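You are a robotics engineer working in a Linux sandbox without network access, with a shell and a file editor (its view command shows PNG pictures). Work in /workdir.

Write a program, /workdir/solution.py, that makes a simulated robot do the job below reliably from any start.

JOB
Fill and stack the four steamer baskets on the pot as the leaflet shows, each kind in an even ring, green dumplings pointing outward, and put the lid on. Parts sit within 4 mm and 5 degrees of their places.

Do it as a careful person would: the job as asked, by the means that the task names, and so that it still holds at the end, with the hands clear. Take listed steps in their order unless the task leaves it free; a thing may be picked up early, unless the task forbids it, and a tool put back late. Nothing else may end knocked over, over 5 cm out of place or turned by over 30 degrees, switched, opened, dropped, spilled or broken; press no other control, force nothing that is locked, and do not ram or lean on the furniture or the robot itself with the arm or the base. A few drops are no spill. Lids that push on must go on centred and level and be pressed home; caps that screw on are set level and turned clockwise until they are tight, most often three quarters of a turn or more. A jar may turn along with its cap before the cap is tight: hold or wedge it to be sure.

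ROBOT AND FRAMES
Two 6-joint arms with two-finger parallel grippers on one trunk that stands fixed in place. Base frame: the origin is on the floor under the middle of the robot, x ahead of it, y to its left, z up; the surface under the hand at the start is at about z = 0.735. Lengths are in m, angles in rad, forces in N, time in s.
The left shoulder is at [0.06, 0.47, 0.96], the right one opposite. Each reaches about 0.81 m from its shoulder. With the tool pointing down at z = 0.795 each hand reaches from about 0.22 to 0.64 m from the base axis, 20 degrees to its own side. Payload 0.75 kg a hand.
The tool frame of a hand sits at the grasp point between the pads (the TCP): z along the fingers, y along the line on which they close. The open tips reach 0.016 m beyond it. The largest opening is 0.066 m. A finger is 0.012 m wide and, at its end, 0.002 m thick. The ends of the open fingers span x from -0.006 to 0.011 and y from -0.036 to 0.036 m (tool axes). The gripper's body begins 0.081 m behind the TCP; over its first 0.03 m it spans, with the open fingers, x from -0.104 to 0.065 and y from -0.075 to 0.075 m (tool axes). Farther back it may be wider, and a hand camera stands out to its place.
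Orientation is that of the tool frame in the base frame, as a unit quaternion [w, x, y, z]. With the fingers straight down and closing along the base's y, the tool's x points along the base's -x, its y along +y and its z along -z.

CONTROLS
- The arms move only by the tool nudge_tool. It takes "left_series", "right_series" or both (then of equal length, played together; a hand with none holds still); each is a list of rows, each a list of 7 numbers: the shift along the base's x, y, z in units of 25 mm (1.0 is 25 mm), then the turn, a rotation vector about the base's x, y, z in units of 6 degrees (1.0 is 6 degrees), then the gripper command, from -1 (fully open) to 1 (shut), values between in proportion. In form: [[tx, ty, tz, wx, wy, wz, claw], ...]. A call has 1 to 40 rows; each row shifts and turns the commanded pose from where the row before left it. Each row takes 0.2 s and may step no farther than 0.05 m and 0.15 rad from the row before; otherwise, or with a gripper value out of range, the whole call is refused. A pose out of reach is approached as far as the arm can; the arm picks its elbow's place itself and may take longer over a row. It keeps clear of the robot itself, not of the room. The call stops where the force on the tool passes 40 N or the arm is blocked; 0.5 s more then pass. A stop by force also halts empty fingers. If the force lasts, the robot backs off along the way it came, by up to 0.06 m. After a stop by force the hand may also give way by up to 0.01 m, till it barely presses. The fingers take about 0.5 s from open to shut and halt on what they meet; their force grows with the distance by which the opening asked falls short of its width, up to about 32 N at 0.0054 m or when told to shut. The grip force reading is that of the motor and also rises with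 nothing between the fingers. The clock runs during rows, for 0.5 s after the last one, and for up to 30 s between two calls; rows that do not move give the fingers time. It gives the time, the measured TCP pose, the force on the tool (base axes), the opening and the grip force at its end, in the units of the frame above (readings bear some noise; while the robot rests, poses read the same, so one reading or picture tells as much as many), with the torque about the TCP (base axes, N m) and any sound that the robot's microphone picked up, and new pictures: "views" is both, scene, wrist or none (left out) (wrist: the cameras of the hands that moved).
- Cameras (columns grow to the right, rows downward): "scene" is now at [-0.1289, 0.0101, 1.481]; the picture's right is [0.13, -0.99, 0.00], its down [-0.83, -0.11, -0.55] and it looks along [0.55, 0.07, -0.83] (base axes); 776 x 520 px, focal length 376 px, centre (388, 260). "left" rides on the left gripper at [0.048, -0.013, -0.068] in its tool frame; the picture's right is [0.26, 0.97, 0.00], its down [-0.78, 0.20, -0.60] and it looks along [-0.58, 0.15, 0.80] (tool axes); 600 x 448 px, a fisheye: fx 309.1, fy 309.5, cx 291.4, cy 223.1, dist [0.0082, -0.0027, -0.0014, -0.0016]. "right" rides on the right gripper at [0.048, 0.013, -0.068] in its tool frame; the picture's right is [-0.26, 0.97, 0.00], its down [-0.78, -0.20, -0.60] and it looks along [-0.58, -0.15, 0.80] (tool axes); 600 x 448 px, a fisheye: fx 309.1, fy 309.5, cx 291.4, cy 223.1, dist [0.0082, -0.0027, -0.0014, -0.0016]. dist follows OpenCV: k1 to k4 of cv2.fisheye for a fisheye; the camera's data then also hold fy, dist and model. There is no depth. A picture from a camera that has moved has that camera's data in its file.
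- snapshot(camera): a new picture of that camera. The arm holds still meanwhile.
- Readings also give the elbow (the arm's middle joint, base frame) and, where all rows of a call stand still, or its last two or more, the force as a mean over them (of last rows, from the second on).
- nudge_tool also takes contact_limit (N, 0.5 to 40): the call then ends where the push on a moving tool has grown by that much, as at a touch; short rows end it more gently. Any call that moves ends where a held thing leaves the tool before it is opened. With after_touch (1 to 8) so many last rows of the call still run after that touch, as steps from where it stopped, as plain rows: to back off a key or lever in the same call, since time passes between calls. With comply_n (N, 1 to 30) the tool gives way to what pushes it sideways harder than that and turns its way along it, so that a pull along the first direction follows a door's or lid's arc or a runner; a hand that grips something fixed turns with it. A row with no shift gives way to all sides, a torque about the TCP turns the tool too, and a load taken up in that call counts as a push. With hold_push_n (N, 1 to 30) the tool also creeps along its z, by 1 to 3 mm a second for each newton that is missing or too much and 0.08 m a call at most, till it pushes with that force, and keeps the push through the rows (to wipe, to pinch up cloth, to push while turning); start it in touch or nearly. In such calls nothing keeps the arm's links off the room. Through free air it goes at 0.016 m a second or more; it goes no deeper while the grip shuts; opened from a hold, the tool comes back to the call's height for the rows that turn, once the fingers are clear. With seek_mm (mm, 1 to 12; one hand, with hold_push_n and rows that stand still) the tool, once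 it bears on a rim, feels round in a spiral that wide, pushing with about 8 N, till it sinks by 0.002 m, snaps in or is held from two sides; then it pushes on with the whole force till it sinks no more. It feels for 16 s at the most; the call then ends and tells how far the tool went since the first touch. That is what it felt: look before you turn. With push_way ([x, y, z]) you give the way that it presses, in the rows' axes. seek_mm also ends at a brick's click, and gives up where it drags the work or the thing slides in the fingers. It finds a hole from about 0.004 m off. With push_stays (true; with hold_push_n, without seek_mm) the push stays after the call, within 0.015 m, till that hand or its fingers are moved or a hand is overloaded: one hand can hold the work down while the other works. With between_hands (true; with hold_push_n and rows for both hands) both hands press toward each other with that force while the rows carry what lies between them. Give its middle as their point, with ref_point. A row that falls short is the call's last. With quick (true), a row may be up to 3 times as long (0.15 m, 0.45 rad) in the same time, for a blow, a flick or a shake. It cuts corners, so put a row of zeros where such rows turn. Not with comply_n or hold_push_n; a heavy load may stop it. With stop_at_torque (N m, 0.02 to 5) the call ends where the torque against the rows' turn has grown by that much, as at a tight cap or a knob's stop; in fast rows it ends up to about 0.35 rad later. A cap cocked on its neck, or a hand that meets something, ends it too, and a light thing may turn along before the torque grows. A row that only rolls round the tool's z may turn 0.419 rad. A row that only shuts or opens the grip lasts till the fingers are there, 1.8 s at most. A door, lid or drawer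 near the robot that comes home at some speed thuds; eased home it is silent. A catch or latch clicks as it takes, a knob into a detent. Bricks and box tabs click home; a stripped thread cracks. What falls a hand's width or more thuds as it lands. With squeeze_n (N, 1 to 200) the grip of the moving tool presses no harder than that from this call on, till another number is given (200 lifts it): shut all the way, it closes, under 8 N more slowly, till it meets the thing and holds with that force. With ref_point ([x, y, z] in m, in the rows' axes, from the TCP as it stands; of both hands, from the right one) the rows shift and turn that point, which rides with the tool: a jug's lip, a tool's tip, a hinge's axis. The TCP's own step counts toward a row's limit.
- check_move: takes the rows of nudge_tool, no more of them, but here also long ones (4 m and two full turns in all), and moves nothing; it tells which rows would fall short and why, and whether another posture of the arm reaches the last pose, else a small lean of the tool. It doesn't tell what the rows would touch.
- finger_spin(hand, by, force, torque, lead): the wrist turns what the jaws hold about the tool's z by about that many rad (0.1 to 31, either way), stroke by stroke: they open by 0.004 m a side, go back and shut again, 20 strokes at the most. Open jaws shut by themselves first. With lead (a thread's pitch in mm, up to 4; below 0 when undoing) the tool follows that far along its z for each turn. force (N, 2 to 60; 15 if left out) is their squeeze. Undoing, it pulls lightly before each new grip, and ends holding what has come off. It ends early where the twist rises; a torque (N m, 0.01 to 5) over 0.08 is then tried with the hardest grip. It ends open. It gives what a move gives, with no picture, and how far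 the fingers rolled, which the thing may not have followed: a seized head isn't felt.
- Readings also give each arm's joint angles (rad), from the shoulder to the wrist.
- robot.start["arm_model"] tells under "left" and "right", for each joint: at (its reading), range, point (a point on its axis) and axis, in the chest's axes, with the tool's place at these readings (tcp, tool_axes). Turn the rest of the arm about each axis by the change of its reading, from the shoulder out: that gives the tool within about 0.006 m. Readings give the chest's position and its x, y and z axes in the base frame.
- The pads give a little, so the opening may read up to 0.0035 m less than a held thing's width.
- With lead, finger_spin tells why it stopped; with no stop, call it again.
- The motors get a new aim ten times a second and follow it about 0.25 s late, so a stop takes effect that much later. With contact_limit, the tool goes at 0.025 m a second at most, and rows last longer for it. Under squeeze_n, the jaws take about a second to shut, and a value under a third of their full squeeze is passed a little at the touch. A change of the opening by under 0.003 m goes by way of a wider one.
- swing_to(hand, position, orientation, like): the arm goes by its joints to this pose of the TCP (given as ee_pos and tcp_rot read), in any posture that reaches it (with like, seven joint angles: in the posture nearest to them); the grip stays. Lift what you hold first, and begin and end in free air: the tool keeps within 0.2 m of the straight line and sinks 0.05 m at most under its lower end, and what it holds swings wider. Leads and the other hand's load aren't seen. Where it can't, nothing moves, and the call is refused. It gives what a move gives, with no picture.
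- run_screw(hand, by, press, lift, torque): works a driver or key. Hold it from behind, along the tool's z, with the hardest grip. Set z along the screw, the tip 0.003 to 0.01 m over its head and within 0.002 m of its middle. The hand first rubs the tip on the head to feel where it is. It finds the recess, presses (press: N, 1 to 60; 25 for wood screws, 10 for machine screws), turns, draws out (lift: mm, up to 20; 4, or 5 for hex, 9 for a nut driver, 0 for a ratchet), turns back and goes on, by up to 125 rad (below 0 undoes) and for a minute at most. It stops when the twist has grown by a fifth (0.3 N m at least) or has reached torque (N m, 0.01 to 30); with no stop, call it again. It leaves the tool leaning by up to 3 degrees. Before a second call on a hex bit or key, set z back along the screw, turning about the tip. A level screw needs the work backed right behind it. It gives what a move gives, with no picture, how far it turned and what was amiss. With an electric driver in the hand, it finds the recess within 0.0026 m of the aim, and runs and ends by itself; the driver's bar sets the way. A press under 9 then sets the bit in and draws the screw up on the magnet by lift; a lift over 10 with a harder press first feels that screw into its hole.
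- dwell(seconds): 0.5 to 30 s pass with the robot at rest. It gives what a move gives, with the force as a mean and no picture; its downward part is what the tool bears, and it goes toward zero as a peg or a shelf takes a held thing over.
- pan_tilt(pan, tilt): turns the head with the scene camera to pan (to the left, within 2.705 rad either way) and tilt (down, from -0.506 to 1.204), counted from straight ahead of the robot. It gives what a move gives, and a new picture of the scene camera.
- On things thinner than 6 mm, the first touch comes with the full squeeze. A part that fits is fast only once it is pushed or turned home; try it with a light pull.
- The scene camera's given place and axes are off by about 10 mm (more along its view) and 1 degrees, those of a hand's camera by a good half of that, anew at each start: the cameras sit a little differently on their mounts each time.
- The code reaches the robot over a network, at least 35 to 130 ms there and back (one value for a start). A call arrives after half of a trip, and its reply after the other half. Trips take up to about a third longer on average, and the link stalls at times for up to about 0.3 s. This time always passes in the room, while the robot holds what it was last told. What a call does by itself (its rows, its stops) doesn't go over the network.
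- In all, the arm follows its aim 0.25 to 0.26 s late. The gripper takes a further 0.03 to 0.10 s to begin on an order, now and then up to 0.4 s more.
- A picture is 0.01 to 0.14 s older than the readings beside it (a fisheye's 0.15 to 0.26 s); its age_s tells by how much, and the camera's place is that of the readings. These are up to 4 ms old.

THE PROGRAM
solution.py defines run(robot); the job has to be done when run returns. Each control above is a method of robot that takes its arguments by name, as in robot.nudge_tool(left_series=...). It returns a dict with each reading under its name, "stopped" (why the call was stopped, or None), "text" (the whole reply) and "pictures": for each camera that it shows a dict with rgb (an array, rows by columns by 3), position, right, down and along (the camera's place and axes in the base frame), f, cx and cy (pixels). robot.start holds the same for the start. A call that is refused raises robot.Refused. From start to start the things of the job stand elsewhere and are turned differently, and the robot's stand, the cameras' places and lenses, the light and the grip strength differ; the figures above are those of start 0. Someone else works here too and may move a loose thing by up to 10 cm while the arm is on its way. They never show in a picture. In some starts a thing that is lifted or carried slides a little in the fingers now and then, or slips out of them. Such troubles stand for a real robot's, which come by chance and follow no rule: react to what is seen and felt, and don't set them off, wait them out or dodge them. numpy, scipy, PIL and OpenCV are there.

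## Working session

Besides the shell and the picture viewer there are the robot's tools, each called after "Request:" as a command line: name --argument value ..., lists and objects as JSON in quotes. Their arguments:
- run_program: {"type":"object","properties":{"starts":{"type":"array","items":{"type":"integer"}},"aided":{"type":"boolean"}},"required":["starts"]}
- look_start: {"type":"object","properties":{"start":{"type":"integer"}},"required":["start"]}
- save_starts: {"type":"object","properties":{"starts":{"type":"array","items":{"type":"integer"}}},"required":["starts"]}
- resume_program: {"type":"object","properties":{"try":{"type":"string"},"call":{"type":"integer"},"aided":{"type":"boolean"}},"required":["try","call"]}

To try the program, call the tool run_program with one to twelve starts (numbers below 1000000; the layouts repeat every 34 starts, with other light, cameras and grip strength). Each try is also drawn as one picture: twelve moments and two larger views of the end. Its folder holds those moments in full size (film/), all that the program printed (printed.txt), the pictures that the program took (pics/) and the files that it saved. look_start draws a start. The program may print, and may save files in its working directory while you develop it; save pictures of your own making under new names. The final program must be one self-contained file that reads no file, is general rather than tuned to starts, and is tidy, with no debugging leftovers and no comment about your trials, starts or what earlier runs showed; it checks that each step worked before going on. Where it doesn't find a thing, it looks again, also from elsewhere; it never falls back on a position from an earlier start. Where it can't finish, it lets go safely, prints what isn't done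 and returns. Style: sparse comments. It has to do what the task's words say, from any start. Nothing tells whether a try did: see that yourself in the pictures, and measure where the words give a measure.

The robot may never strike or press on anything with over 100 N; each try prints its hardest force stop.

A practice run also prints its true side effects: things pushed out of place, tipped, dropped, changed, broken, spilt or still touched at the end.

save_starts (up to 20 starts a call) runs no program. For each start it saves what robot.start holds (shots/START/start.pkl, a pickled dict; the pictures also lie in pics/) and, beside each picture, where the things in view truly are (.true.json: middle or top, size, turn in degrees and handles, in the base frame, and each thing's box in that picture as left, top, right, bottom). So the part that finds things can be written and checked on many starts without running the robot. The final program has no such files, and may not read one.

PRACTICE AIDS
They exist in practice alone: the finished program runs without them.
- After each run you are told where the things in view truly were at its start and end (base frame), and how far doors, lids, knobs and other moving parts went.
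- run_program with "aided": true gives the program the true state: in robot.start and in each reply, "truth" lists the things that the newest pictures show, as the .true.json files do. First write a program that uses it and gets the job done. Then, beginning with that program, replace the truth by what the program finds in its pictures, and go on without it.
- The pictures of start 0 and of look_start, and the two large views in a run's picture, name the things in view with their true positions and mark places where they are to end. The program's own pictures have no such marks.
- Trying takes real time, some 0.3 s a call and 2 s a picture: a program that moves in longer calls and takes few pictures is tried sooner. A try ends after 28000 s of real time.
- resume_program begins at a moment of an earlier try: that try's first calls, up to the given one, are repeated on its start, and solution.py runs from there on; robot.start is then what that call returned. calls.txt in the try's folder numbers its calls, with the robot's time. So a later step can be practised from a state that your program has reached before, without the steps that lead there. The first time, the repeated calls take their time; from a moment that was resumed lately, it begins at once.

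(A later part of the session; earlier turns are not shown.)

```bash
cd /workdir; cat src/b_vision.py
```

```text
# ---------------------------------------------------------------- shapes

def lathe(profile):
    """Points on a round body, from (radius, height) pairs in mm."""
    return np.vstack([r * compass(36) + z * UP for r, z in profile]) / 1000


def dumpling_points():
    layers = [(13, 7, 0), (23.8, 12.8, 3), (25.3, 13.6, 7), (23.5, 12.8, 11), (21.7, 10.8, 15), (18.2, 8.5, 19)]
    body = [compass(36) * [length, width, 0] + z * UP for length, width, z in layers]
    crest = [(x * end, y, z) for x, z in ((8, 27.5), (15, 24.6), (20.6, 19.9)) for y in (-1.5, 1.5) for end in (-1, 1)]
    return np.vstack(body + crest) / 1000


@dataclass
class Food:
    count: int
    ring: float  # radius of the ring in the leaflet
    width: float
    points: np.ndarray
    colours: list  # weights on log RGB that are high on this kind and low around it
    signs: list  # weights on lightness, redness, yellowness and 1 that are all positive on this kind


FOOD = {
    "bun": Food(3, 0.0390, 0.045,
                lathe([(16, 0), (21.3, 3), (22.6, 8), (22.6, 13), (21.6, 19), (18.2, 25), (11.6, 30), (4, 33)]),
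                [(0.8, 0.4, -0.2), (-1, 0, 1.2)], [(1, 0, 0, -0.05), (0, 0, -2, 0.75), (0, -2, 0, 0.6)]),
    "cone": Food(4, 0.0418, 0.0385,
                 lathe([(16.8, 0), (18.7, 2), (19.2, 6), (18.6, 12), (16.4, 19), (13, 26), (9.2, 31), (2, 34)]),
                 [(-0.8, 1.2, -0.4)], [(0, 0, 1, -0.6), (0, 3, 0, 0)]),
    "dumpling": Food(4, 0.0397, 0.027, dumpling_points(), [(-1, 1.25, -0.25)], [(0, -2, 0, 0), (0, 0, 1, -0.15)]),
    "purse": Food(4, 0.0418, 0.034,
                  lathe([(12, 0), (16.1, 3), (17.1, 8), (16.5, 14), (15.5, 22), (17.1, 29.3), (8, 31)]),
                  [(0.8, -1.4, 0.6)], [(0, 1, -0.8, 0)]),
}
LIGHT = [(1 / 3, 1 / 3, 1 / 3)]
BAMBOO = [(1.0, 0.35, -0.35)]
STEEL = LIGHT + [(-0.25, -0.25, -0.25)]
# circles as (radius, height over the top edge, +1 if the lighter side is within)
CIRCLES = {
    "basket": [(0.0800, 0.0005, 1), (0.0720, -0.0005, -1)],
    "pot": [(0.0818, 0, 1), (0.0726, 0, -1)],
    "lid": [(0.0801, 0, 1)],
}
HEIGHT = {"basket": 0.055, "pot": 0.075, "lid": 0.022}
KNOB_TOP = 0.031
FLOOR = 0.043  # below a basket's rim
FOOT = 0.007  # how far a basket sinks into the one below

# corners of a finger in the tool frame, y counted outward from half the opening
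FINGER_TIP = np.array([(7.5, -.4, 16), (7.5, 1.1, 16), (-2.3, -.5, 16), (18.7, 23.8, -38.5), (-27.2, 6.2, -56)]) / 1000
FINGER_PARTS = [
    np.vstack([FINGER_TIP, np.array([(17, 5, -38), (-15, 22, -40)]) / 1000]),
    np.array([(x, y, z) for x, z in ((18, -38), (25, -44), (28, -52), (24, -64), (24, -75), (-21, -75), (-20, -56))
              for y in (4.5, 26.5)]) / 1000,
]


@dataclass(eq=False)
class Thing:
    """p is the middle of the foot for food and of the top edge for a vessel."""
    kind: str
    p: np.ndarray
    R: np.ndarray = field(default_factory=lambda: np.eye(3))

    @property
    def yaw(self):
        return bearing(self.R[:, 0])

    @property
    def tilt(self):
        return np.arccos(np.clip(self.R[2, 2], -1, 1))

    @property
    def colours(self):
        return FOOD[self.kind].colours if self.kind in FOOD else STEEL if self.kind == "pot" else BAMBOO

    def moved(self, p, R):
        return Thing(self.kind, p + R @ self.p, R @ self.R)

    def seen_from(self, p, R):
        return Thing(self.kind, R.T @ (self.p - p), R.T @ self.R)

    def body(self):
        """Points on its surface."""
        if self.kind in FOOD:
            return FOOD[self.kind].points @ self.R.T + self.p
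        return lathe([(80, 0), (80, -1000 * HEIGHT[self.kind]), (40, -1000 * HEIGHT[self.kind])]) @ self.R.T + self.p

    def outline(self, eye):
        """Points, tangents and outward directions of the edges seen from eye."""
        if self.kind in CIRCLES:
            out = compass(90) @ self.R.T
            rings = [(self.p + r * out + z * self.R[:, 2], np.cross(self.R[:, 2], out), sign * out)
                     for r, z, sign in CIRCLES[self.kind]]
            return [np.vstack(part) for part in zip(*rings)]
        points = self.body()
        middle = points.mean(0)
        ray = unit(middle - eye)
        across = unit(np.cross(ray, [0.3, 0.5, 0.8]))
        flat = (points - eye) @ np.array([across, np.cross(ray, across), ray]).T
        flat = 1000 * flat[:, :2] / flat[:, 2:]
        hull = cv2.convexHull(flat.astype(np.float32), returnPoints=False)[:, 0]
        hull = np.r_[hull, hull[0]]
        length = np.r_[0, np.cumsum(np.linalg.norm(np.diff(flat[hull], axis=0), axis=1))]
        stations = np.arange(64) * length[-1] / 64
        edge = np.stack([np.interp(stations, length, axis) for axis in points[hull].T], 1)
        return edge, unit(np.roll(edge, 1, 0) - np.roll(edge, -1, 0)), unit(edge - middle)


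# ---------------------------------------------------------------- pictures

def camera_axes(picture):
    return Rotation.from_matrix(np.array([picture["right"], picture["down"], picture["along"]]).T).as_matrix()


def sample(image, uv):
    flat = uv.reshape(-1, uv.shape[-2], 2).astype(np.float32)
    values = cv2.remap(image, flat, None, cv2.INTER_LINEAR, borderMode=cv2.BORDER_REPLICATE)
    return values.reshape(uv.shape[:-1] + image.shape[2:])


class View:
    def __init__(self, picture, pose=None):
        self.rgb = picture["rgb"]
        self.eye, self.axes = pose or (np.array(picture["position"]), camera_axes(picture))
        self.focal = np.array([picture["f"], picture.get("fy", picture["f"])])
        self.centre = np.array([picture["cx"], picture["cy"]])
        self.fisheye = picture.get("dist")
        self.smooth = cv2.GaussianBlur(self.rgb.astype(np.float32), (0, 0), 0.8) + 10
        self.log = np.log(self.smooth)
        self.hidden = np.ones(self.rgb.shape[:2], np.float32)
        self.hidden[3:-3, 3:-3] = 0
        if self.fisheye is not None:
            v, u = np.indices(self.hidden.shape)
            self.hidden[np.hypot(u - self.centre[0], v - self.centre[1]) > 1.05 * self.focal[0]] = 1

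    def project(self, points):
        q = (points - self.eye) @ self.axes
        if self.fisheye is None:
            return self.centre + self.focal * q[..., :2] / np.maximum(q[..., 2:], 1e-3)
        angle = np.arctan2(np.hypot(q[..., 0], q[..., 1]), q[..., 2])
        angle = angle * np.polyval(np.r_[self.fisheye[::-1], 1], np.minimum(angle ** 2, 2))
        return self.centre + self.focal * unit(q[..., :2]) * angle[..., None]

    def hide(self, corners, margin=3):
        """Marks the picture of a convex body as hidden."""
        share = np.linspace(0, 1, 7)[:, None, None, None]
        pixels = self.project((corners[:, None] * share + corners * (1 - share)).reshape(-1, 3))
        hull = cv2.convexHull(np.clip(pixels, -2000, 2000).round().astype(np.int32))
        cv2.fillConvexPoly(self.hidden, hull, 1)
        cv2.polylines(self.hidden, [hull], True, 1, 2 * margin)

    def sees(self, points):
        return sample(self.hidden, self.project(points)) < 0.1

    def normals(self, points, tangents, outward, finest=0.0008):
        """Pixels of an outline, a step along its normal at each, and how many steps a shift of the point makes."""
        uv = self.project(points)
        slope = np.stack([self.project(points + step) - uv for step in 1e-5 * np.eye(3)], -1) / 1e-5
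        normal = unit(np.einsum("nij,nj->ni", slope, tangents))[:, ::-1] * [1, -1]
        gain = np.einsum("ni,nij->nj", normal, slope)
        sign = np.sign((gain * outward).sum(1))[:, None]
        step = np.maximum(1, finest * np.linalg.norm(gain, axis=1, keepdims=True))
        return uv, normal * sign * step, gain * sign / step

    def edges(self, uv, normal, colours, reach):
        """Offset in steps and weight of the best edge along each normal."""
        steps = np.arange(-reach - 1, reach + 1.1, 0.5)
        line = uv[:, None] + normal[:, None] * steps[:, None]
        profile = sample(self.smooth, line)
        profile = profile / profile.mean(1, keepdims=True) @ np.array(colours).T
        fall = (profile[:, :-2] - profile[:, 2:]).max(2)
        steps, rows = steps[1:-1], np.arange(len(uv))
        peak = (fall >= np.roll(fall, 1, 1)) & (fall >= np.roll(fall, -1, 1))
        merit = (np.minimum(fall, 0.15) + 0.2 * fall) * np.exp(-0.5 * (steps / reach) ** 2) * peak
        best = merit[:, 1:-1].argmax(1) + 1
        a, b, c = (fall[rows, best + k] for k in (-1, 0, 1))
        offset = steps[best] + 0.25 * np.clip((a - c) / np.minimum(a - 2 * b + c, -1e-6), -1, 1)
        visible = sample(self.hidden, np.stack([uv, uv + normal * offset[:, None]], 1)).max(1) < 0.1
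        return offset, np.clip((b - 0.01) / 0.05, 0, 1) * peak[rows, best] * visible, visible

    def contrast(self, things, shifts, gap):
        """How well the outline of each thing meets edges after each shift."""
        log = cv2.GaussianBlur(self.log, (0, 0), gap * 0.7)
        scores = []
        for thing in things:
            points, tangents, outward = (part[::2] for part in thing.outline(self.eye))
            normal = self.normals(points, tangents, outward, 0)[1] * gap
            uv = self.project(points + shifts[:, None])
            fall = ((sample(log, uv - normal) - sample(log, uv + normal)) @ np.array(thing.colours).T).max(2)
            seen = 1 - sample(self.hidden, uv)
            scores.append((np.tanh(fall / 0.2) * seen).sum(1) / np.maximum(seen.sum(1), 0.6 * len(points)))
        return np.array(scores)


@dataclass
class Fit:
    thing: Thing
    quality: float  # share of the visible outline that lies on an edge
    seen: float  # visible share of the outline
    spread: np.ndarray  # covariance of the shift and the turn

    @property
    def good(self):
        return self.quality > 0.55 and self.seen > 0.3


def refine(views, guess, freedom, reaches=(8, 5, 3, 2, 2)):
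    """Fits a thing's outline to the edges in the views; freedom is the spread of its shift and turn."""
    freedom = np.diag(freedom) if np.ndim(freedom) == 1 else freedom
    x = np.zeros(freedom.shape[1])
    thing = guess
    for reach in reaches:
        parts = []
        for view in views:
            points, tangents, outward = thing.outline(view.eye)
            uv, normal, gain = view.normals(points, tangents, outward)
            parts.append((np.c_[gain, np.cross(points - thing.p, gain)] @ freedom,
                          *view.edges(uv, normal, thing.colours, reach)))
        J, offset, strength, visible = (np.concatenate(part) for part in zip(*parts))
        step = np.zeros(len(x))
        for scale in (1, 0.7, 0.5, 0.5, 0.5):
            weight = 0.5 * strength / (1 + ((offset - J @ step) / (scale * reach)) ** 2) ** 2
            H = (J.T * weight) @ J + np.eye(len(x))
            step = np.linalg.solve(H, (J.T * weight) @ offset - x)
        x = x + step
        change = freedom @ x
        thing = Thing(guess.kind, guess.p + change[:3], turn(change[3:]) @ guess.R)
    hits = (strength * (np.abs(offset - J @ step) < 1.3)).sum()
    return Fit(thing, hits / max(visible.sum(), 1), visible.sum() * len(views) / len(visible),
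               freedom @ np.linalg.inv(H) @ freedom.T)


def resting(kind, height=0.001, tilt=0.0):
    return np.array([0.03, 0.03, height, tilt, tilt, 0.5 * (kind == "dumpling")])


def search(view, guess, radius, freedom):
    """Finds a thing within radius of the guess, at about its height."""
    scale = view.focal[0] / np.linalg.norm(guess.p - view.eye)
    pitch = max(0.002, 2.0 / scale, radius / 25)
    ticks = np.arange(-radius, radius + pitch / 2, pitch)
    shifts = np.array([(x, y, 0) for x in ticks for y in ticks if np.hypot(x, y) <= radius])
    yaws = np.arange(8) * np.pi / 8 if guess.kind == "dumpling" else [0]
    turned = [Thing(guess.kind, guess.p, turn(yaw * UP) @ guess.R) for yaw in yaws]
    scores = view.contrast(turned, shifts, np.clip(0.8 * pitch * scale, 1.5, 4))
    scores -= 0.1 * np.linalg.norm(shifts, axis=1) / radius
    fits = []
    for _ in range(3):
        k, best = np.unravel_index(scores.argmax(), scores.shape)
        fits.append(refine([view], Thing(guess.kind, guess.p + shifts[best], turned[k].R), freedom))
        if fits[-1].quality > 0.8 and fits[-1].good:
            break
        scores[:, np.linalg.norm(shifts - shifts[best], axis=1) < 3 * pitch] = -1
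    return max(fits, key=lambda fit: fit.quality * min(fit.seen, 0.6))


def finger(corners, side, width):
    return (corners + [0, width / 2, 0]) * [1, side, 1]


def finger_edges(width):
    inner, outer, back, knee, root = FINGER_TIP
    points, tangents, outward = [], [], []
    for side in (-1, 1):
        for a, b, shares, out in ((outer, knee, np.linspace(0.04, 0.7, 20), (1, 0.5, 0.5)),
                                  (inner, back, np.linspace(0.25, 0.75, 6), (0, -1, 1)),
                                  (back, root, np.linspace(0.04, 0.6, 20), (-1, -1, 0.3))):
            points.append(finger(a + (b - a) * shares[:, None], side, width))
            tangents.append(np.tile(unit(b - a) * [1, side, 1], (len(shares), 1)))
            outward.append(np.tile(np.array(out) * [1, side, 1], (len(shares), 1)))
    return np.vstack(points), np.vstack(tangents), np.vstack(outward)


def locate_eye(pictures, eye, axes, width):
    """Where a hand's camera sits in the tool frame, from the dark fingers that are the same in all pictures."""
    brightest = np.max([picture["rgb"] for picture in pictures], 0)
    view = View(dict(pictures[0], rgb=brightest), (eye, axes))
    points, tangents, outward = finger_edges(width)
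    normal = view.normals(points, tangents, outward, 0)[1]
    light = cv2.GaussianBlur(view.log.mean(2), (0, 0), 2)
    ticks = np.arange(-0.022, 0.0221, 0.002)
    shifts = np.stack(np.meshgrid(ticks, ticks, ticks), -1).reshape(-1, 3)
    uv = view.project(points - shifts[:, None])
    score = np.tanh(2 * (sample(light, uv + 5 * normal) - sample(light, uv - 5 * normal))).sum(1)
    view.eye = eye + shifts[score.argmax()]
    twist, stiffness = np.zeros(3), 150
    for reach in (8, 6, 4, 2, 2):
        uv, normal, gain = view.normals(points, tangents, outward, 0)
        offset, weight, _ = view.edges(uv, normal, -np.array(LIGHT), reach)
        root = np.sqrt(weight / (1 + (offset / reach * 2) ** 2))
        J = -np.c_[gain, np.cross(points - view.eye, gain)] * root[:, None]
        step = np.linalg.lstsq(np.vstack([J, stiffness * np.eye(6)[3:]]), np.r_[offset * root, -stiffness * twist],
                               rcond=None)[0]
        twist += step[3:]
        view.eye, view.axes = view.eye + step[:3], turn(twist) @ axes
    return view.eye, view.axes, np.mean(weight * (np.abs(offset) < 1.5))


# ---------------------------------------------------------------- finding things

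CELL = 0.0025
GRID = np.stack(np.meshgrid(np.arange(0.15, 0.85, CELL), np.arange(-0.6, 0.8, CELL), [0.0], indexing="ij"), -1)[:, :, 0]
WARMTH = np.array([1, 0, -1.0])
RIM_OVER_MAT = np.array([0.5, 0.29, -0.1])


def cells_near(p, radius):
    return np.hypot(GRID[..., 0] - p[0], GRID[..., 1] - p[1]) < radius


def from_above(view, z):
    uv = view.project(GRID + z * UP)
    return sample(view.log, uv), 1 - sample(view.hidden, uv)


def ring_scores(view, kind, z):
    """For each cell, how well a level vessel with its top edge at z fits there."""
    log, seen = from_above(view, z)
    image = (log @ np.array(Thing(kind, UP).colours[0])).astype(np.float32)
    slope = np.stack(np.gradient(image), -1)
    slope *= (seen / np.sqrt((slope ** 2).sum(2) + 0.03 ** 2))[..., None]
    offsets = np.stack(np.indices((81, 81)), -1) * CELL - 40 * CELL
    radius = np.linalg.norm(offsets, axis=2)
    band = sum(sign * np.exp(-0.5 * ((radius - r) / 0.0018) ** 2) for r, _, sign in CIRCLES[kind])
    kernel = -unit(offsets) * (band / np.abs(band).sum())[..., None]
    return sum(cv2.filter2D(slope[..., k], -1, kernel[..., k], borderType=cv2.BORDER_CONSTANT) for k in (0, 1))


def disc_colour(view, centre, inner, outer, percentile=50):
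    points = centre + np.linspace(inner, outer, 6)[:, None, None] * compass(24)
    seen = view.sees(points)
    return np.percentile(sample(view.log, view.project(points))[seen], percentile, 0) if seen.any() else np.full(3, np.nan)


def looks_right(view, vessel):
    """The pot isn't wooden, and only the lid has a dark knob."""
    inside = disc_colour(view, vessel.p, 0.03, 0.065)
    knob = (inside - disc_colour(view, vessel.p + KNOB_TOP * UP, 0, 0.007, 75))[1] > 0.35
    return (inside @ WARMTH > 0.4) != (vessel.kind == "pot") and knob == (vessel.kind == "lid")


def distinct(fits, spacing):
    """The things of the best fits that keep their distance from each other, the best first."""
    kept = []
    for fit in sorted(fits, key=lambda fit: -fit.quality * min(fit.seen, 0.7)):
        if all(apart(fit.thing.p, other.p) > spacing for other in kept):
            kept.append(fit.thing)
    return kept


def find_vessels(views, kind, z=None):
    z = MAT + HEIGHT[kind] if z is None else z
    fits = []
    for view in views:
        scores = ring_scores(view, kind, z)
        for _ in range(10):
            cell = np.unravel_index(scores.argmax(), scores.shape)
            if scores[cell] < 0.15:
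                break
            guess = Thing(kind, GRID[cell] + z * UP)
            scores[cells_near(GRID[cell], 0.04)] = 0
            fit = max(refine([view], guess, resting(kind, 0.008, 0.04), (3, 2, 2)),
                      refine([view], guess, resting(kind, 0.012, 0.12), (8, 6, 4, 3, 2, 2)), key=lambda f: f.quality)
            if fit.quality > 0.6 and fit.seen > 0.5 and abs(fit.thing.p[2] - z) < 0.03 and looks_right(view, fit.thing):
                fits.append(fit)
    return distinct(fits, 0.14)


def slat_angle(view, basket):
    """The direction of a basket's slats, and how clearly they show (0 to 1)."""
    ticks = np.arange(-0.045, 0.0451, 0.001)
    flat = np.stack(np.meshgrid(ticks, ticks, [-FLOOR], indexing="ij"), -1)[:, :, 0]
    points = flat @ basket.R.T + basket.p
    at_rim = points + (view.eye - points) * FLOOR / ((view.eye - basket.p) @ basket.R[:, 2] + FLOOR)
    plain = view.sees(points) & (np.linalg.norm(at_rim - basket.p, axis=2) < 0.068)
    dx, dy = np.gradient(cv2.GaussianBlur(sample(view.log, view.project(points))[..., 0], (0, 0), 1))
    squares = (dx + 1j * dy) ** 2 * cv2.erode(plain.astype(np.uint8), np.ones((5, 5)))
    return basket.yaw + np.angle(squares.sum()) / 2 + np.pi / 2, abs(squares.sum()) / (np.abs(squares).sum() + 0.5)


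def lacing(views, basket, yaw):
    """How much the outer wall looks laced at yaw and at a third of a turn either way."""
    total = 0.0
    for view in views:
        for angle in yaw + np.arange(3) * 2 * np.pi / 3:
            wall = basket.p + 0.08 * way(angle + np.radians(np.arange(-12, 12.1, 0.5)))
            wall = wall - np.linspace(0.008, 0.035, 10)[:, None, None] * UP
            if unit(view.eye - wall[5, 24]) @ way(angle) > 0.2 and view.sees(wall).all():
                shade = np.median(sample(view.log, view.project(wall))[..., 0], 0)
                dip = np.minimum(shade[:-10], shade[10:]) - shade[5:-5]
                total += np.clip(np.minimum(dip[:-16], dip[16:]).max(), 0, 0.1)
    return total


def handle_angle(view, pot):
    """The direction of the line through the pot's handles, and how clearly they show."""
    bar = [(0.094, y, -0.019) for y in np.linspace(-0.016, 0.016, 7)]
    legs = [(x, y, -0.019) for x in np.linspace(0.083, 0.091, 4) for y in (-0.021, 0.021)]
    handle = np.array(bar + legs)
    across = np.array([(0.005, 0, 0)] * len(bar) + [(0, 0.005, 0)] * len(legs))
    yaws = np.radians(np.arange(0, 360, 0.5))
    turns = np.array([turn(yaw * UP).T for yaw in yaws])
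    middle, a, b = (sample(view.log, view.project((handle + k * across) @ turns + pot.p)).mean(2) for k in (0, 1, -1))
    points = handle @ turns
    at_rim = points + (view.eye - pot.p - points) * 0.019 / (view.eye[2] - pot.p[2] + 0.019)
    plain = view.sees(points + pot.p) & (np.linalg.norm(at_rim, axis=2) > 0.084)
    dark = (np.tanh(5 * np.maximum(np.minimum(a, b) - middle, 0)) * plain).mean(1)
    score = dark + np.roll(dark, len(yaws) // 2)
    return yaws[score.argmax()], score.max()


@dataclass
class Field:
    """The part of the mat with the food, between the box at its right and the leaflet at its back."""
    front: float
    back: float
    right: float
    left: float  # of the leaflet

    @property
    def cells(self):
        x, y = GRID[..., 0], GRID[..., 1]
        return (x > self.front - 0.035) & ((x < self.back) | (y > self.left)) & (y > self.right - 0.015)


def find_field(view, lid, pot):
    log = from_above(view, MAT)[0]
    x, y = GRID[:, 0, 0], GRID[0, :, 1]
    rows, columns = (x > lid.p[0] - 0.04) & (x < pot.p[0]), (y < pot.p[1] - 0.14) & (y > pot.p[1] - 0.36)
    off = log - np.median(log[rows][:, columns].reshape(-1, 3), 0)
    grey = np.abs(off - off.mean(2, keepdims=True)).max(2) < 0.1
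    mat, paper = grey & (np.abs(off.mean(2)) < 0.42), grey & (off.mean(2) > 0.2)

    def edge(share, ticks):
        outside = np.convolve(share < 0.25, np.ones(3), "valid") == 3
        return ticks[outside.argmax() if outside.any() else -1]

    near, beside = x < x[rows].mean(), y < y[columns].mean()
    white = np.pad(paper[:, columns].mean(1), 30, mode="edge")
    rise = np.convolve(white, np.r_[np.linspace(0.3, 1, 30), 0, -np.linspace(1, 0.3, 30)], "valid")
    back = x[~near][rise[~near].argmax()]
    sheet = paper[(x > back) & (x < back + 0.15)].mean(0)
    return Field(edge(mat[near][:, columns].mean(1)[::-1], x[near][::-1]), back,
                 edge(mat[rows][:, beside].mean(0)[::-1], y[beside][::-1]), edge(sheet[~beside], y[~beside]))


def likeness(kind, off):
    """How much colours, counted from that of the mat, look like this kind of food."""
    traits = np.stack([off.mean(-1), off[..., 0] - off[..., 1], off[..., 1] - off[..., 2], np.ones(off.shape[:-1])], -1)
    return np.clip((traits @ np.array(FOOD[kind].signs).T).min(-1), -0.05, 0.5)


def find_food(view, kind, allowed, z=MAT, ground=None):
    """The pieces of a kind that stand on the allowed cells at height z."""
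    log, seen = from_above(view, z + 0.016)
    if not (allowed & (seen > 0.5)).any():
        return []
    level = likeness(kind, log - (np.median(log[allowed & (seen > 0.5)], 0) if ground is None else ground))
    level = cv2.GaussianBlur(np.nan_to_num(level * seen).astype(np.float32), (0, 0), 0.006 / CELL) * allowed
    fits = []
    for _ in range(FOOD[kind].count + 8):
        cell = np.unravel_index(level.argmax(), level.shape)
        if level[cell] < 0.14:
            break
        near = cells_near(GRID[cell], 0.03)
        middle = np.average(GRID[near], 0, np.maximum(level[near] - 0.7 * level[cell], 0))
        level[near] = 0
        fit = search(view, Thing(kind, middle + z * UP), 0.012, resting(kind, 0.01))
        if fit.good and allowed[cells_near(fit.thing.p, 0.008)].all():
            fits.append(fit)
    return distinct(fits, 0.02)
```

```bash
cd /workdir; cat src/c_arm.py src/d_calibrate.py src/e_room.py
```

```text
# ---------------------------------------------------------------- arms

JOINTS = [0, 1, 3, 4, 5, 6]
PLAY = np.array([0.0022, 0.012, 0.008, 0.002, 0.003, 0.003])  # friction dead band of each joint
SAG = np.array([0, -0.012, -0.010, 0, 0, 0])
WRIST_REACH = 0.586
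FINGER_STEP = 0.001
FINGER_STIFFNESS = 3300  # N/m


@dataclass(eq=False)
class Shot:
    source: object
    picture: dict
    q: np.ndarray = None
    width: float = 0.0


class Head:
    """The scene camera; self.errors corrects its given place and axes."""

    DOUBT = np.array([0.012] * 3 + [0.02] * 3)

    def __init__(self, robot):
        self.robot = robot
        self.errors = np.zeros(6)

    def shoot(self):
        picture = self.robot.snapshot(camera="scene")["pictures"]["scene"]
        return Shot(self, picture, (np.array(picture["position"]), camera_axes(picture)))

    def camera(self, given, errors=None):
        errors = self.errors if errors is None else errors
        return given[0] + errors[:3], turn(errors[3:]) @ given[1]

    def view(self, shot=None):
        shot = shot or self.shoot()
        return View(shot.picture, self.camera(shot.q))


class Arm:
    """Poses are those of the real fingers: the readings corrected by self.errors."""

    DOUBT = np.array([0.015, 0.015, 0.015, 0.05, 0.05, 0.05] + [0.005] * 3 + [0.0015] * 3 + [0.008] * 3)

    def __init__(self, robot, side):
        self.robot, self.side = robot, side
        start = robot.start
        model = start["arm_model"][side]
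        chest, axes = np.array(start["chest position"]), np.array(start["chest axes"])
        self.zero = np.array(model["at"])[JOINTS]
        self.limits = np.array(model["range"])[JOINTS]
        self.axes = unit(np.array(model["axis"])[JOINTS] @ axes)
        self.pivots = np.array(model["point"])[JOINTS] @ axes + chest
        self.tcp = np.array(model["tcp"]) @ axes + chest
        self.tool = Rotation.from_matrix((np.array(model["tool_axes"]) @ axes).T).as_matrix()
        self.shoulder = self.pivots[1]
        self.errors = np.zeros(15)  # joint offsets, shift of the base, shift of the tool, turn of the camera
        self.slack = np.zeros(6)
        self.aim_fingers(OPEN)
        self.load = None  # the thing last taken
        self.held = None  # its pose in the tool frame while it is held
        self.grip = 0.0  # its width
        self.slipped = False
        self.read(start)
        picture = start["pictures"][side]
        p, R = self.chain(self.q)[:2]
        self.eye = R.T @ (picture["position"] - p)
        self.eye_axes = R.T @ camera_axes(picture)

    def chain(self, q):
        R, t, axes, pivots = np.eye(3), np.zeros(3), [], []
        for axis, pivot, angle in zip(self.axes, self.pivots, q - self.zero):
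            axes.append(R @ axis)
            pivots.append(R @ pivot + t)
            step = turn(axis * angle)
            t = t + R @ (pivot - step @ pivot)
            R = R @ step
        p = R @ self.tcp + t
        axes, pivots = np.array(axes), np.array(pivots)
        return p, R @ self.tool, np.vstack([np.cross(axes, p - pivots).T, axes.T]), pivots

    def hand(self, q, errors=None):
        errors = self.errors if errors is None else errors
        p, R, J, pivots = self.chain(q + errors[:6])
        return p + errors[6:9] + R @ errors[9:12], R, J, pivots

    def camera(self, q, errors=None):
        errors = self.errors if errors is None else errors
        p, R = self.hand(q, errors)[:2]
        return p + R @ self.eye, R @ turn(errors[12:]) @ self.eye_axes

    def shoot(self):
        return Shot(self, self.robot.snapshot(camera=self.side)["pictures"][self.side], self.q, self.width)

    def view(self, shot=None):
        shot = shot or self.shoot()
        view = View(shot.picture, self.camera(shot.q))
        p, R = self.hand(shot.q)[:2]
        for side in (-1, 1):
            for part in FINGER_PARTS:
                view.hide(p + finger(part, side, shot.width) @ R.T)
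        return view

    def read(self, reply):
        q = np.array(reply[self.side + "_joint angles"])[JOINTS]
        p, _, J, _ = self.chain(q)
        J = J[:3]
        self.q = q + J.T @ np.linalg.solve(J @ J.T + 0.01 * np.eye(3), reply[self.side + "_ee_pos"] - p)
        self.p, self.R = self.hand(self.q)[:2]
        self.width = reply[self.side + "_gripper_width"]
        self.squeeze = reply[self.side + "_grip_force"]
        self.force = np.array(reply[self.side + "_force"])

    def joints(self, p, R):
        """The joint readings that give this pose, or None if it is out of reach."""
        wrist = p - 0.2 * R[:, 2] - self.shoulder - self.errors[6:9]
        if not 0.17 < np.linalg.norm(wrist) < WRIST_REACH:
            return None
        heading = bearing(wrist)
        elbow = 2 * np.arccos(np.linalg.norm(wrist) / 0.606)
        rise = np.arcsin(unit(wrist)[2])
        q = np.array([heading * np.sign(self.axes[0, 2]), 1.37 - rise - elbow / 2, elbow, 0, 0, 0])
        _, straight, J, _ = self.hand(q)
        basis = np.c_[J[3:, 3], J[3:, 4], np.cross(J[3:, 3], J[3:, 4])]
        q[3:] = Rotation.from_matrix(basis.T @ R @ straight.T @ basis).as_euler("XYX")
        q[5] *= np.sign(J[3:, 3] @ J[3:, 5])
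        for _ in range(20):
            here, axes, J, _ = self.hand(q)
            miss = np.r_[p - here, rotvec(R @ axes.T)]
            if np.abs(miss).max() < 2e-5:
                inside = (q > self.limits[:, 0] + 0.06) & (q < self.limits[:, 1] - 0.06)
                return q if inside.all() and q[4] > 0.2 and abs(q[3]) < 2.2 else None
            step = np.linalg.solve(J.T @ J + 1e-6 * np.eye(6), J.T @ miss)
            q = q + step * min(1, 0.4 / np.abs(step).max())
        return None

    def play(self, rows, **options):
        for first in range(0, len(rows), 40):
            series = [[float(x) for x in row] + [self.claw] for row in rows[first:first + 40]]
            reply = self.robot.nudge_tool(**{self.side + "_series": series}, **options)
            self.read(reply)
            if reply["stopped"]:
                self.slack = np.zeros(6)
                self.slipped |= "left the tool" in reply["stopped"]
                raise Mishap(f"the {self.side} arm was {reply['stopped']}")

    def rest(self):
        self.play([np.zeros(6)])

    def follow(self, aims, pace):
        """Leads the commanded pose along straight lines through these joint angles."""
        path = [q + SAG for q in [self.q + self.slack] + aims]
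        p, R = self.chain(path[0])[:2]
        rows = []
        for a, b in zip(path, path[1:]):
            begin, end = p, self.chain(b)[0]
            swing = max(np.abs(b - a)[3:].max(), abs((b - a)[5] - (b - a)[0])) * 1.15
            count = int(np.ceil(max(np.linalg.norm(end - begin) / pace, swing / 0.14, 0.01)))
            shares = np.linspace(0, 1, count + 1)[1:]
            if count > 2:
                shares = np.cumsum([0.35] + [1] * count + [0.35]) / (count + 0.7)
            for share in shares:
                next_p, next_R = begin + (end - begin) * share, self.chain(a + (b - a) * share)[1]
                spin = rotvec(next_R @ R.T)
                parts = int(np.linalg.norm(spin) / 0.149) + 1
                rows += [np.r_[(next_p - p) / 0.025, spin / np.radians(6)] / parts] * parts
                p, R = next_p, next_R
        self.play(rows + [np.zeros(6)])

    def lead(self, aims, slack, pace):
        """Goes through the joint angles; the command ends beyond the last ones by slack."""
        before = self.q
        self.follow(aims[:-1] + [aims[-1] + slack], pace)
        slid = (np.abs(self.q - before) > 0.0015) & (np.abs(slack) > 0.5 * PLAY)
        self.slack = np.where(slid, PLAY * np.sign(slack), np.clip(aims[-1] + slack - self.q, -PLAY, PLAY))

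    def last_senses(self, aims):
        """Which way each joint turns last on the straight lines through these joint angles."""
        senses = np.where(self.slack < 0, -1, 1)
        for a, b in zip([self.q] + aims, aims):
            end, _, J, _ = self.hand(b)
            rate = np.linalg.solve(J, np.r_[end - self.hand(a)[0], J[3:] @ (b - a)])
            senses = np.where(np.abs(rate) > 0.002, np.sign(rate), senses)
        return senses

    def move(self, *poses, pace=0.035, exact=False):
        aims = [self.joints(p, R) for p, R in poses]
        if any(q is None for q in aims):
            raise Mishap(f"a pose is out of the {self.side} arm's reach")
        self.lead(aims, PLAY * self.last_senses(aims), pace)
        if exact:
            self.trim(*poses[-1], aims[-1])

    def trim(self, p, R, goal):
        """Takes out what is left of the way. The big joints stick and slip, so the wrist does what it can."""
        for attempt in range(6):
            miss = np.r_[p - self.p, rotvec(R @ self.R.T)]
            local = np.kron(np.eye(2), R.T)
            x, y, depth, *tilt, roll = local @ miss
            tilt = np.hypot(tilt[0] + y / 0.2, tilt[1] - x / 0.2)
            if attempt < 4 and (abs(depth) > 0.0015 + 0.0003 * attempt or tilt > 0.018):
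                step = np.where(np.abs(goal - self.q) > 0.002, goal - self.q, 0)
            elif np.hypot(x, y) > 0.0006 + 0.0001 * attempt or abs(roll) > 0.008:
                J = local @ self.hand(self.q)[2]
                step = np.r_[0, 0, 0, np.linalg.solve(J[[0, 1, 5], 3:], [x, y, roll])]
            else:
                break
            slack = PLAY * np.sign(step) * (np.abs(step) > 0.0007)
            self.lead([self.q + step], 0.9 * slack + 0.1 * self.slack, 0.02)

    def aim_fingers(self, width):
        self.opening = width
        self.claw = float(np.clip(1 - 2 * width / OPEN, -1, 1))

    def set_fingers(self, width, **options):
        self.aim_fingers(width)
        self.play([np.zeros(6)] * 3, **options)

    def mean_squeeze(self):
        before = self.squeeze
        self.rest()
        return (before + self.squeeze) / 2

    def pinch(self, widest, narrowest):
        """Closes on a brittle thing till it is just held.

        The fingers stop only on a coarse grid, which shifts a little with every small change of the opening.
        """
        aim = widest - 0.0002
        for k in range(150):
            self.set_fingers(aim + 0.004 + 0.002 * (k % 2), squeeze_n=200)
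            nearest = aim - 0.0001 - (aim - 0.0001 - self.width) % FINGER_STEP
            if nearest < widest - 0.0006:
                continue
            aim = nearest
            self.set_fingers(aim + 0.00015)
            overlap = (self.mean_squeeze() / FINGER_STIFFNESS + self.width - aim) / 2
            if overlap > 0.00028 or aim < narrowest:
                return
            widest = aim + max(overlap, 0) + 0.00008

    def holds(self):
        return not self.slipped and self.width > 0.5 * self.grip

    def pulled_in(self, p, R):
        """The pose, moved toward the shoulder as far as is needed to reach it."""
        wrist = p - 0.2 * R[:, 2] - self.shoulder - self.errors[6:9]
        room = np.sqrt(max((WRIST_REACH - 0.004) ** 2 - wrist[2] ** 2, 0.01))
        return p - max(np.hypot(*wrist[:2]) - room, 0) * way(bearing(wrist)), R

    def heading(self, p):
        return bearing(p - self.shoulder)


# ---------------------------------------------------------------- calibration

def pair_up(marks, found):
    """Pairs things found with the marks, allowing for one shift common to all."""
    pairs = [(i, thing, (thing.p - mark.p)[:2]) for i, mark in enumerate(marks) for thing in found
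             if thing.kind == mark.kind and apart(thing.p, mark.p) < 0.08]
    groups = [[pair for pair in pairs if apart(pair[2], shift) < 0.022] for _, _, shift in pairs]
    best = max(groups, key=lambda group: len(group) - 10 * np.linalg.norm(group[0][2]), default=[])
    return [(i, thing) for i, thing, _ in best]


def sighting(view, guess):
    """A thing's place in the camera's axes with the root of its weight, or None."""
    fit = refine([view], guess, resting(guess.kind, 0.02, 0.03 * (guess.kind in CIRCLES)), (5, 3, 2, 2))
    if fit.quality < 0.7 or fit.seen < 0.5:
        return None
    point = (fit.thing.p - view.eye) @ view.axes
    depth = point * (0.004 if guess.kind in CIRCLES else 0.025)
    spread = view.axes.T @ fit.spread[:3, :3] @ view.axes + np.outer(depth, depth) + point @ point * 1e-6 * np.eye(3)
    return point, np.linalg.inv(np.linalg.cholesky(spread))


def adjust(sources, marks, sightings):
    """Fits the errors of the sources and the places of the marks to the sightings; returns each one's misfit."""
    ends = np.cumsum([len(source.errors) for source in sources])
    doubt = np.concatenate([source.DOUBT for source in sources])
    level = np.array([MAT + HEIGHT.get(mark.kind, 0) for mark in marks])
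    before = np.array([mark.p for mark in marks])
    shots = {shot for shot, *_ in sightings}

    def misfits(x):
        errors = dict(zip(sources, np.split(x, ends)))
        poses = {shot: shot.source.camera(shot.q, errors[shot.source]) for shot in shots}
        places = x[ends[-1]:].reshape(-1, 3)
        return np.array([root @ ((places[i] - poses[shot][0]) @ poses[shot][1] - point)
                         for shot, i, point, root in sightings])

    def residuals(x, weights, give):
        places = x[ends[-1]:].reshape(-1, 3)
        return np.r_[(misfits(x) * weights[:, None]).ravel(), x[:ends[-1]] / doubt,
                     (places[:, 2] - level) / give, (places - before).ravel() / 0.1]

    x = np.concatenate([source.errors for source in sources] + [before.ravel()])
    for scale in (100, 20, 6, 3):
        weights = 1 / np.sqrt(1 + (misfits(x) ** 2).sum(1) / scale ** 2)
        give = 0.003 if scale > 10 else np.hypot(0.0004, 0.8 * (x[ends[-1] + 2::3] - level))
        x = least_squares(residuals, x, args=(weights, give), method="lm", max_nfev=3 * (len(x) + 1)).x
    for source, errors in zip(sources, np.split(x, ends)):
        source.errors = errors
    for mark, place in zip(marks, x[ends[-1]:].reshape(-1, 3)):
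        mark.p = place
    return np.linalg.norm(misfits(x), axis=1)


def calibrate(shots, marks, detect):
    """Makes all cameras agree about the marks. Returns, by source, how many sightings then fit."""
    sources = list(dict.fromkeys(shot.source for shot in shots))
    views = [shot.source.view(shot) for shot in shots]
    guesses = [pair_up(marks, detect(view)) for view in views]
    for _ in range(3):
        seen = [(shot, i, sighting(view, guess)) for shot, view, pairs in zip(shots, views, guesses)
                for i, guess in pairs]
        sightings = [(shot, i, *found) for shot, i, found in seen if found]
        misfit = adjust(sources, marks, sightings)
        for shot, view in zip(shots, views):
            view.eye, view.axes = shot.source.camera(shot.q)
        guesses = [[(i, mark) for i, mark in enumerate(marks)
                    if isinstance(shot.source, Head) or apart(mark.p, view.eye) < 0.33]
                   for shot, view in zip(shots, views)]
    return {source: sum(shot.source is source and off < 4 for (shot, *_), off in zip(sightings, misfit))
            for source in sources}


# ---------------------------------------------------------------- keeping clear

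def block(xs, ys, zs):
    return np.array([(x, y, z) for x in xs for y in ys for z in zs]) / 1000


HAND_BODY = np.vstack([block((-28, 0, 28), range(-78, 79, 26), (-78, -110, -140)),
                       block((-107, -80, -54), (-30, 0, 30), (-78, -110, -140)),
                       block((45, 68), (-33, -11, 11, 33), (-58, -81, -110, -140))])
LEAFLET_LEAN, LEAFLET_TOP, BOX_TOP = 0.5, 1.02, 0.81


def hand_points(width):
    depth = np.linspace(0, 0.09, 10)
    return np.vstack([HAND_BODY] + [
        np.c_[x, side * (width / 2 + y), 0.018 - depth] for side in (-1, 1)
        for x in (-0.0023 - 0.34 * np.minimum(depth, 0.072), 0.0075 + 0.21 * depth)
        for y in (0.09 * depth, 0.0011 + 0.42 * np.minimum(depth, 0.058))])


def tubes(thing):
    """Upright tubes round a thing, as x, y, inner radius, outer radius and top."""
    along = thing.R[:, 0]
    parts = {
        "basket": [(0, 0.072, 0.08, 0.08 * np.sin(thing.tilt))],
        "pot": [(0, 0.072, 0.082, 0), (0.076, -1, 0.027, -0.012), (-0.076, -1, 0.027, -0.012)],
        "lid": [(0, -1, 0.08, 0.006), (0, -1, 0.05, 0.014), (0, -1, 0.015, KNOB_TOP)],
        "bun": [(0, -1, 0.023, 0.022), (0, -1, 0.017, 0.033)],
        "cone": [(0, -1, 0.0195, 0.018), (0, -1, 0.015, 0.034)],
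        "dumpling": [(shift, -1, 0.0135, 0.027) for shift in (-0.012, 0, 0.012)],
        "purse": [(0, -1, 0.0175, 0.031)],
    }[thing.kind]
    return [(*(thing.p + shift * along)[:2], inner, outer, thing.p[2] + top) for shift, inner, outer, top in parts]


def outside(*gaps):
    """Signed distance from a body that is bounded by surfaces at these signed distances."""
    return np.linalg.norm(np.maximum(gaps, 0), axis=0) + np.minimum(np.max(gaps, 0), 0)


class Room:
    """What stands on the table, and the ways round it."""

    def __init__(self):
        self.things = []
        self.field = None

    def of_kind(self, *kinds):
        return [thing for thing in self.things if thing.kind in kinds]

    def distances(self, points, skip=()):
        x, y, z = points.T
        gaps = [z - MAT + 0.008]
        if self.field:
            leaflet = (self.field.back - x) * np.cos(LEAFLET_LEAN) + (z - MAT) * np.sin(LEAFLET_LEAN)
            gaps += [outside(leaflet, y - self.field.left, z - LEAFLET_TOP),
                     outside(y - self.field.right + 0.008, z - BOX_TOP)]
        shapes = [tube for thing in self.things if thing not in skip for tube in tubes(thing)]
        if shapes:
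            cx, cy, inner, outer, top = np.array(shapes).T[:, :, None]
            radius = np.hypot(x - cx, y - cy)
            gaps += list(outside(np.maximum(radius - outer, inner - radius), z - top))
        return np.min(gaps, 0)

    def gap(self, arm, q, points, skip, p=None):
        """How far the points of the tool and the forearm stay from everything."""
        here, R, _, pivots = arm.hand(q)
        shift = 0 if p is None else p - here
        links = np.vstack([np.linspace(pivots[2], pivots[4], 8), np.linspace(pivots[4], here - 0.14 * R[:, 2], 3)])
        gaps = self.distances(np.vstack([links, here + points @ R.T]) + shift, skip)
        return min(gaps[:len(links)].min() - 0.04, gaps[len(links):].min())

    def choose(self, arm, options, points, skip=()):
        """Of options (cost, poses, ...), the cheapest one whose poses are in reach and clear, or None."""
        best, least = None, np.inf
        for option in sorted(options, key=lambda option: option[0]):
            if option[0] >= least:
                break
            aims = [arm.joints(*pose) for pose in option[1]]
            if any(q is None for q in aims):
                continue
            gap = min(self.gap(arm, q, points, skip) for q in aims)
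            cost = option[0] + 150 * max(0.01 - gap, 0) + 0.04 * abs(aims[0][5] - arm.q[5]) + \
                2 * max(abs(aims[-1][5]) - 2.8, 0) + 3 * max(0.35 - aims[-1][4], 0)
            if gap > 0.0005 and cost < least:
                best, least = option, cost
        return best

    def route(self, arm, p, R):
        """Poses that lead to this one, straight or over what is in the way."""
        points = hand_points(max(arm.width, arm.opening))
        if arm.held:
            points = np.vstack([points, arm.held.body()[::3]])
        goal = arm.joints(p, R)
        if goal is None:
            raise Mishap(f"a place is out of the {arm.side} arm's reach")
        wanted = min(0.018, self.gap(arm, arm.q, points, ()), self.gap(arm, goal, points, ())) - 0.002
        routes = [[(p, R)]] + [[arm.pulled_in(at_height(arm.p, z), arm.R), arm.pulled_in(at_height(p, z), R), (p, R)]
                               for z in np.arange(max(arm.p[2], p[2]), 1.2, 0.02)]
        best, widest = None, min(0.003, wanted)
        for poses in routes:
            stations = [(arm.p, arm.q)] + [(pose[0], arm.joints(*pose)) for pose in poses]
            if any(q is None for _, q in stations):
                continue
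            gap = min(self.gap(arm, qa + (qb - qa) * share, points, (), a + (b - a) * share)
                      for (a, qa), (b, qb) in zip(stations, stations[1:])
                      for share in np.linspace(0, 1, int(np.linalg.norm(b - a) / 0.015 + np.abs(qb - qa).max() / 0.2) + 2))
            if gap >= wanted:
                return poses
            if gap > widest:
                best, widest = poses, gap
        if best is None:
            raise Mishap(f"the {arm.side} arm has no clear way")
        return best
```

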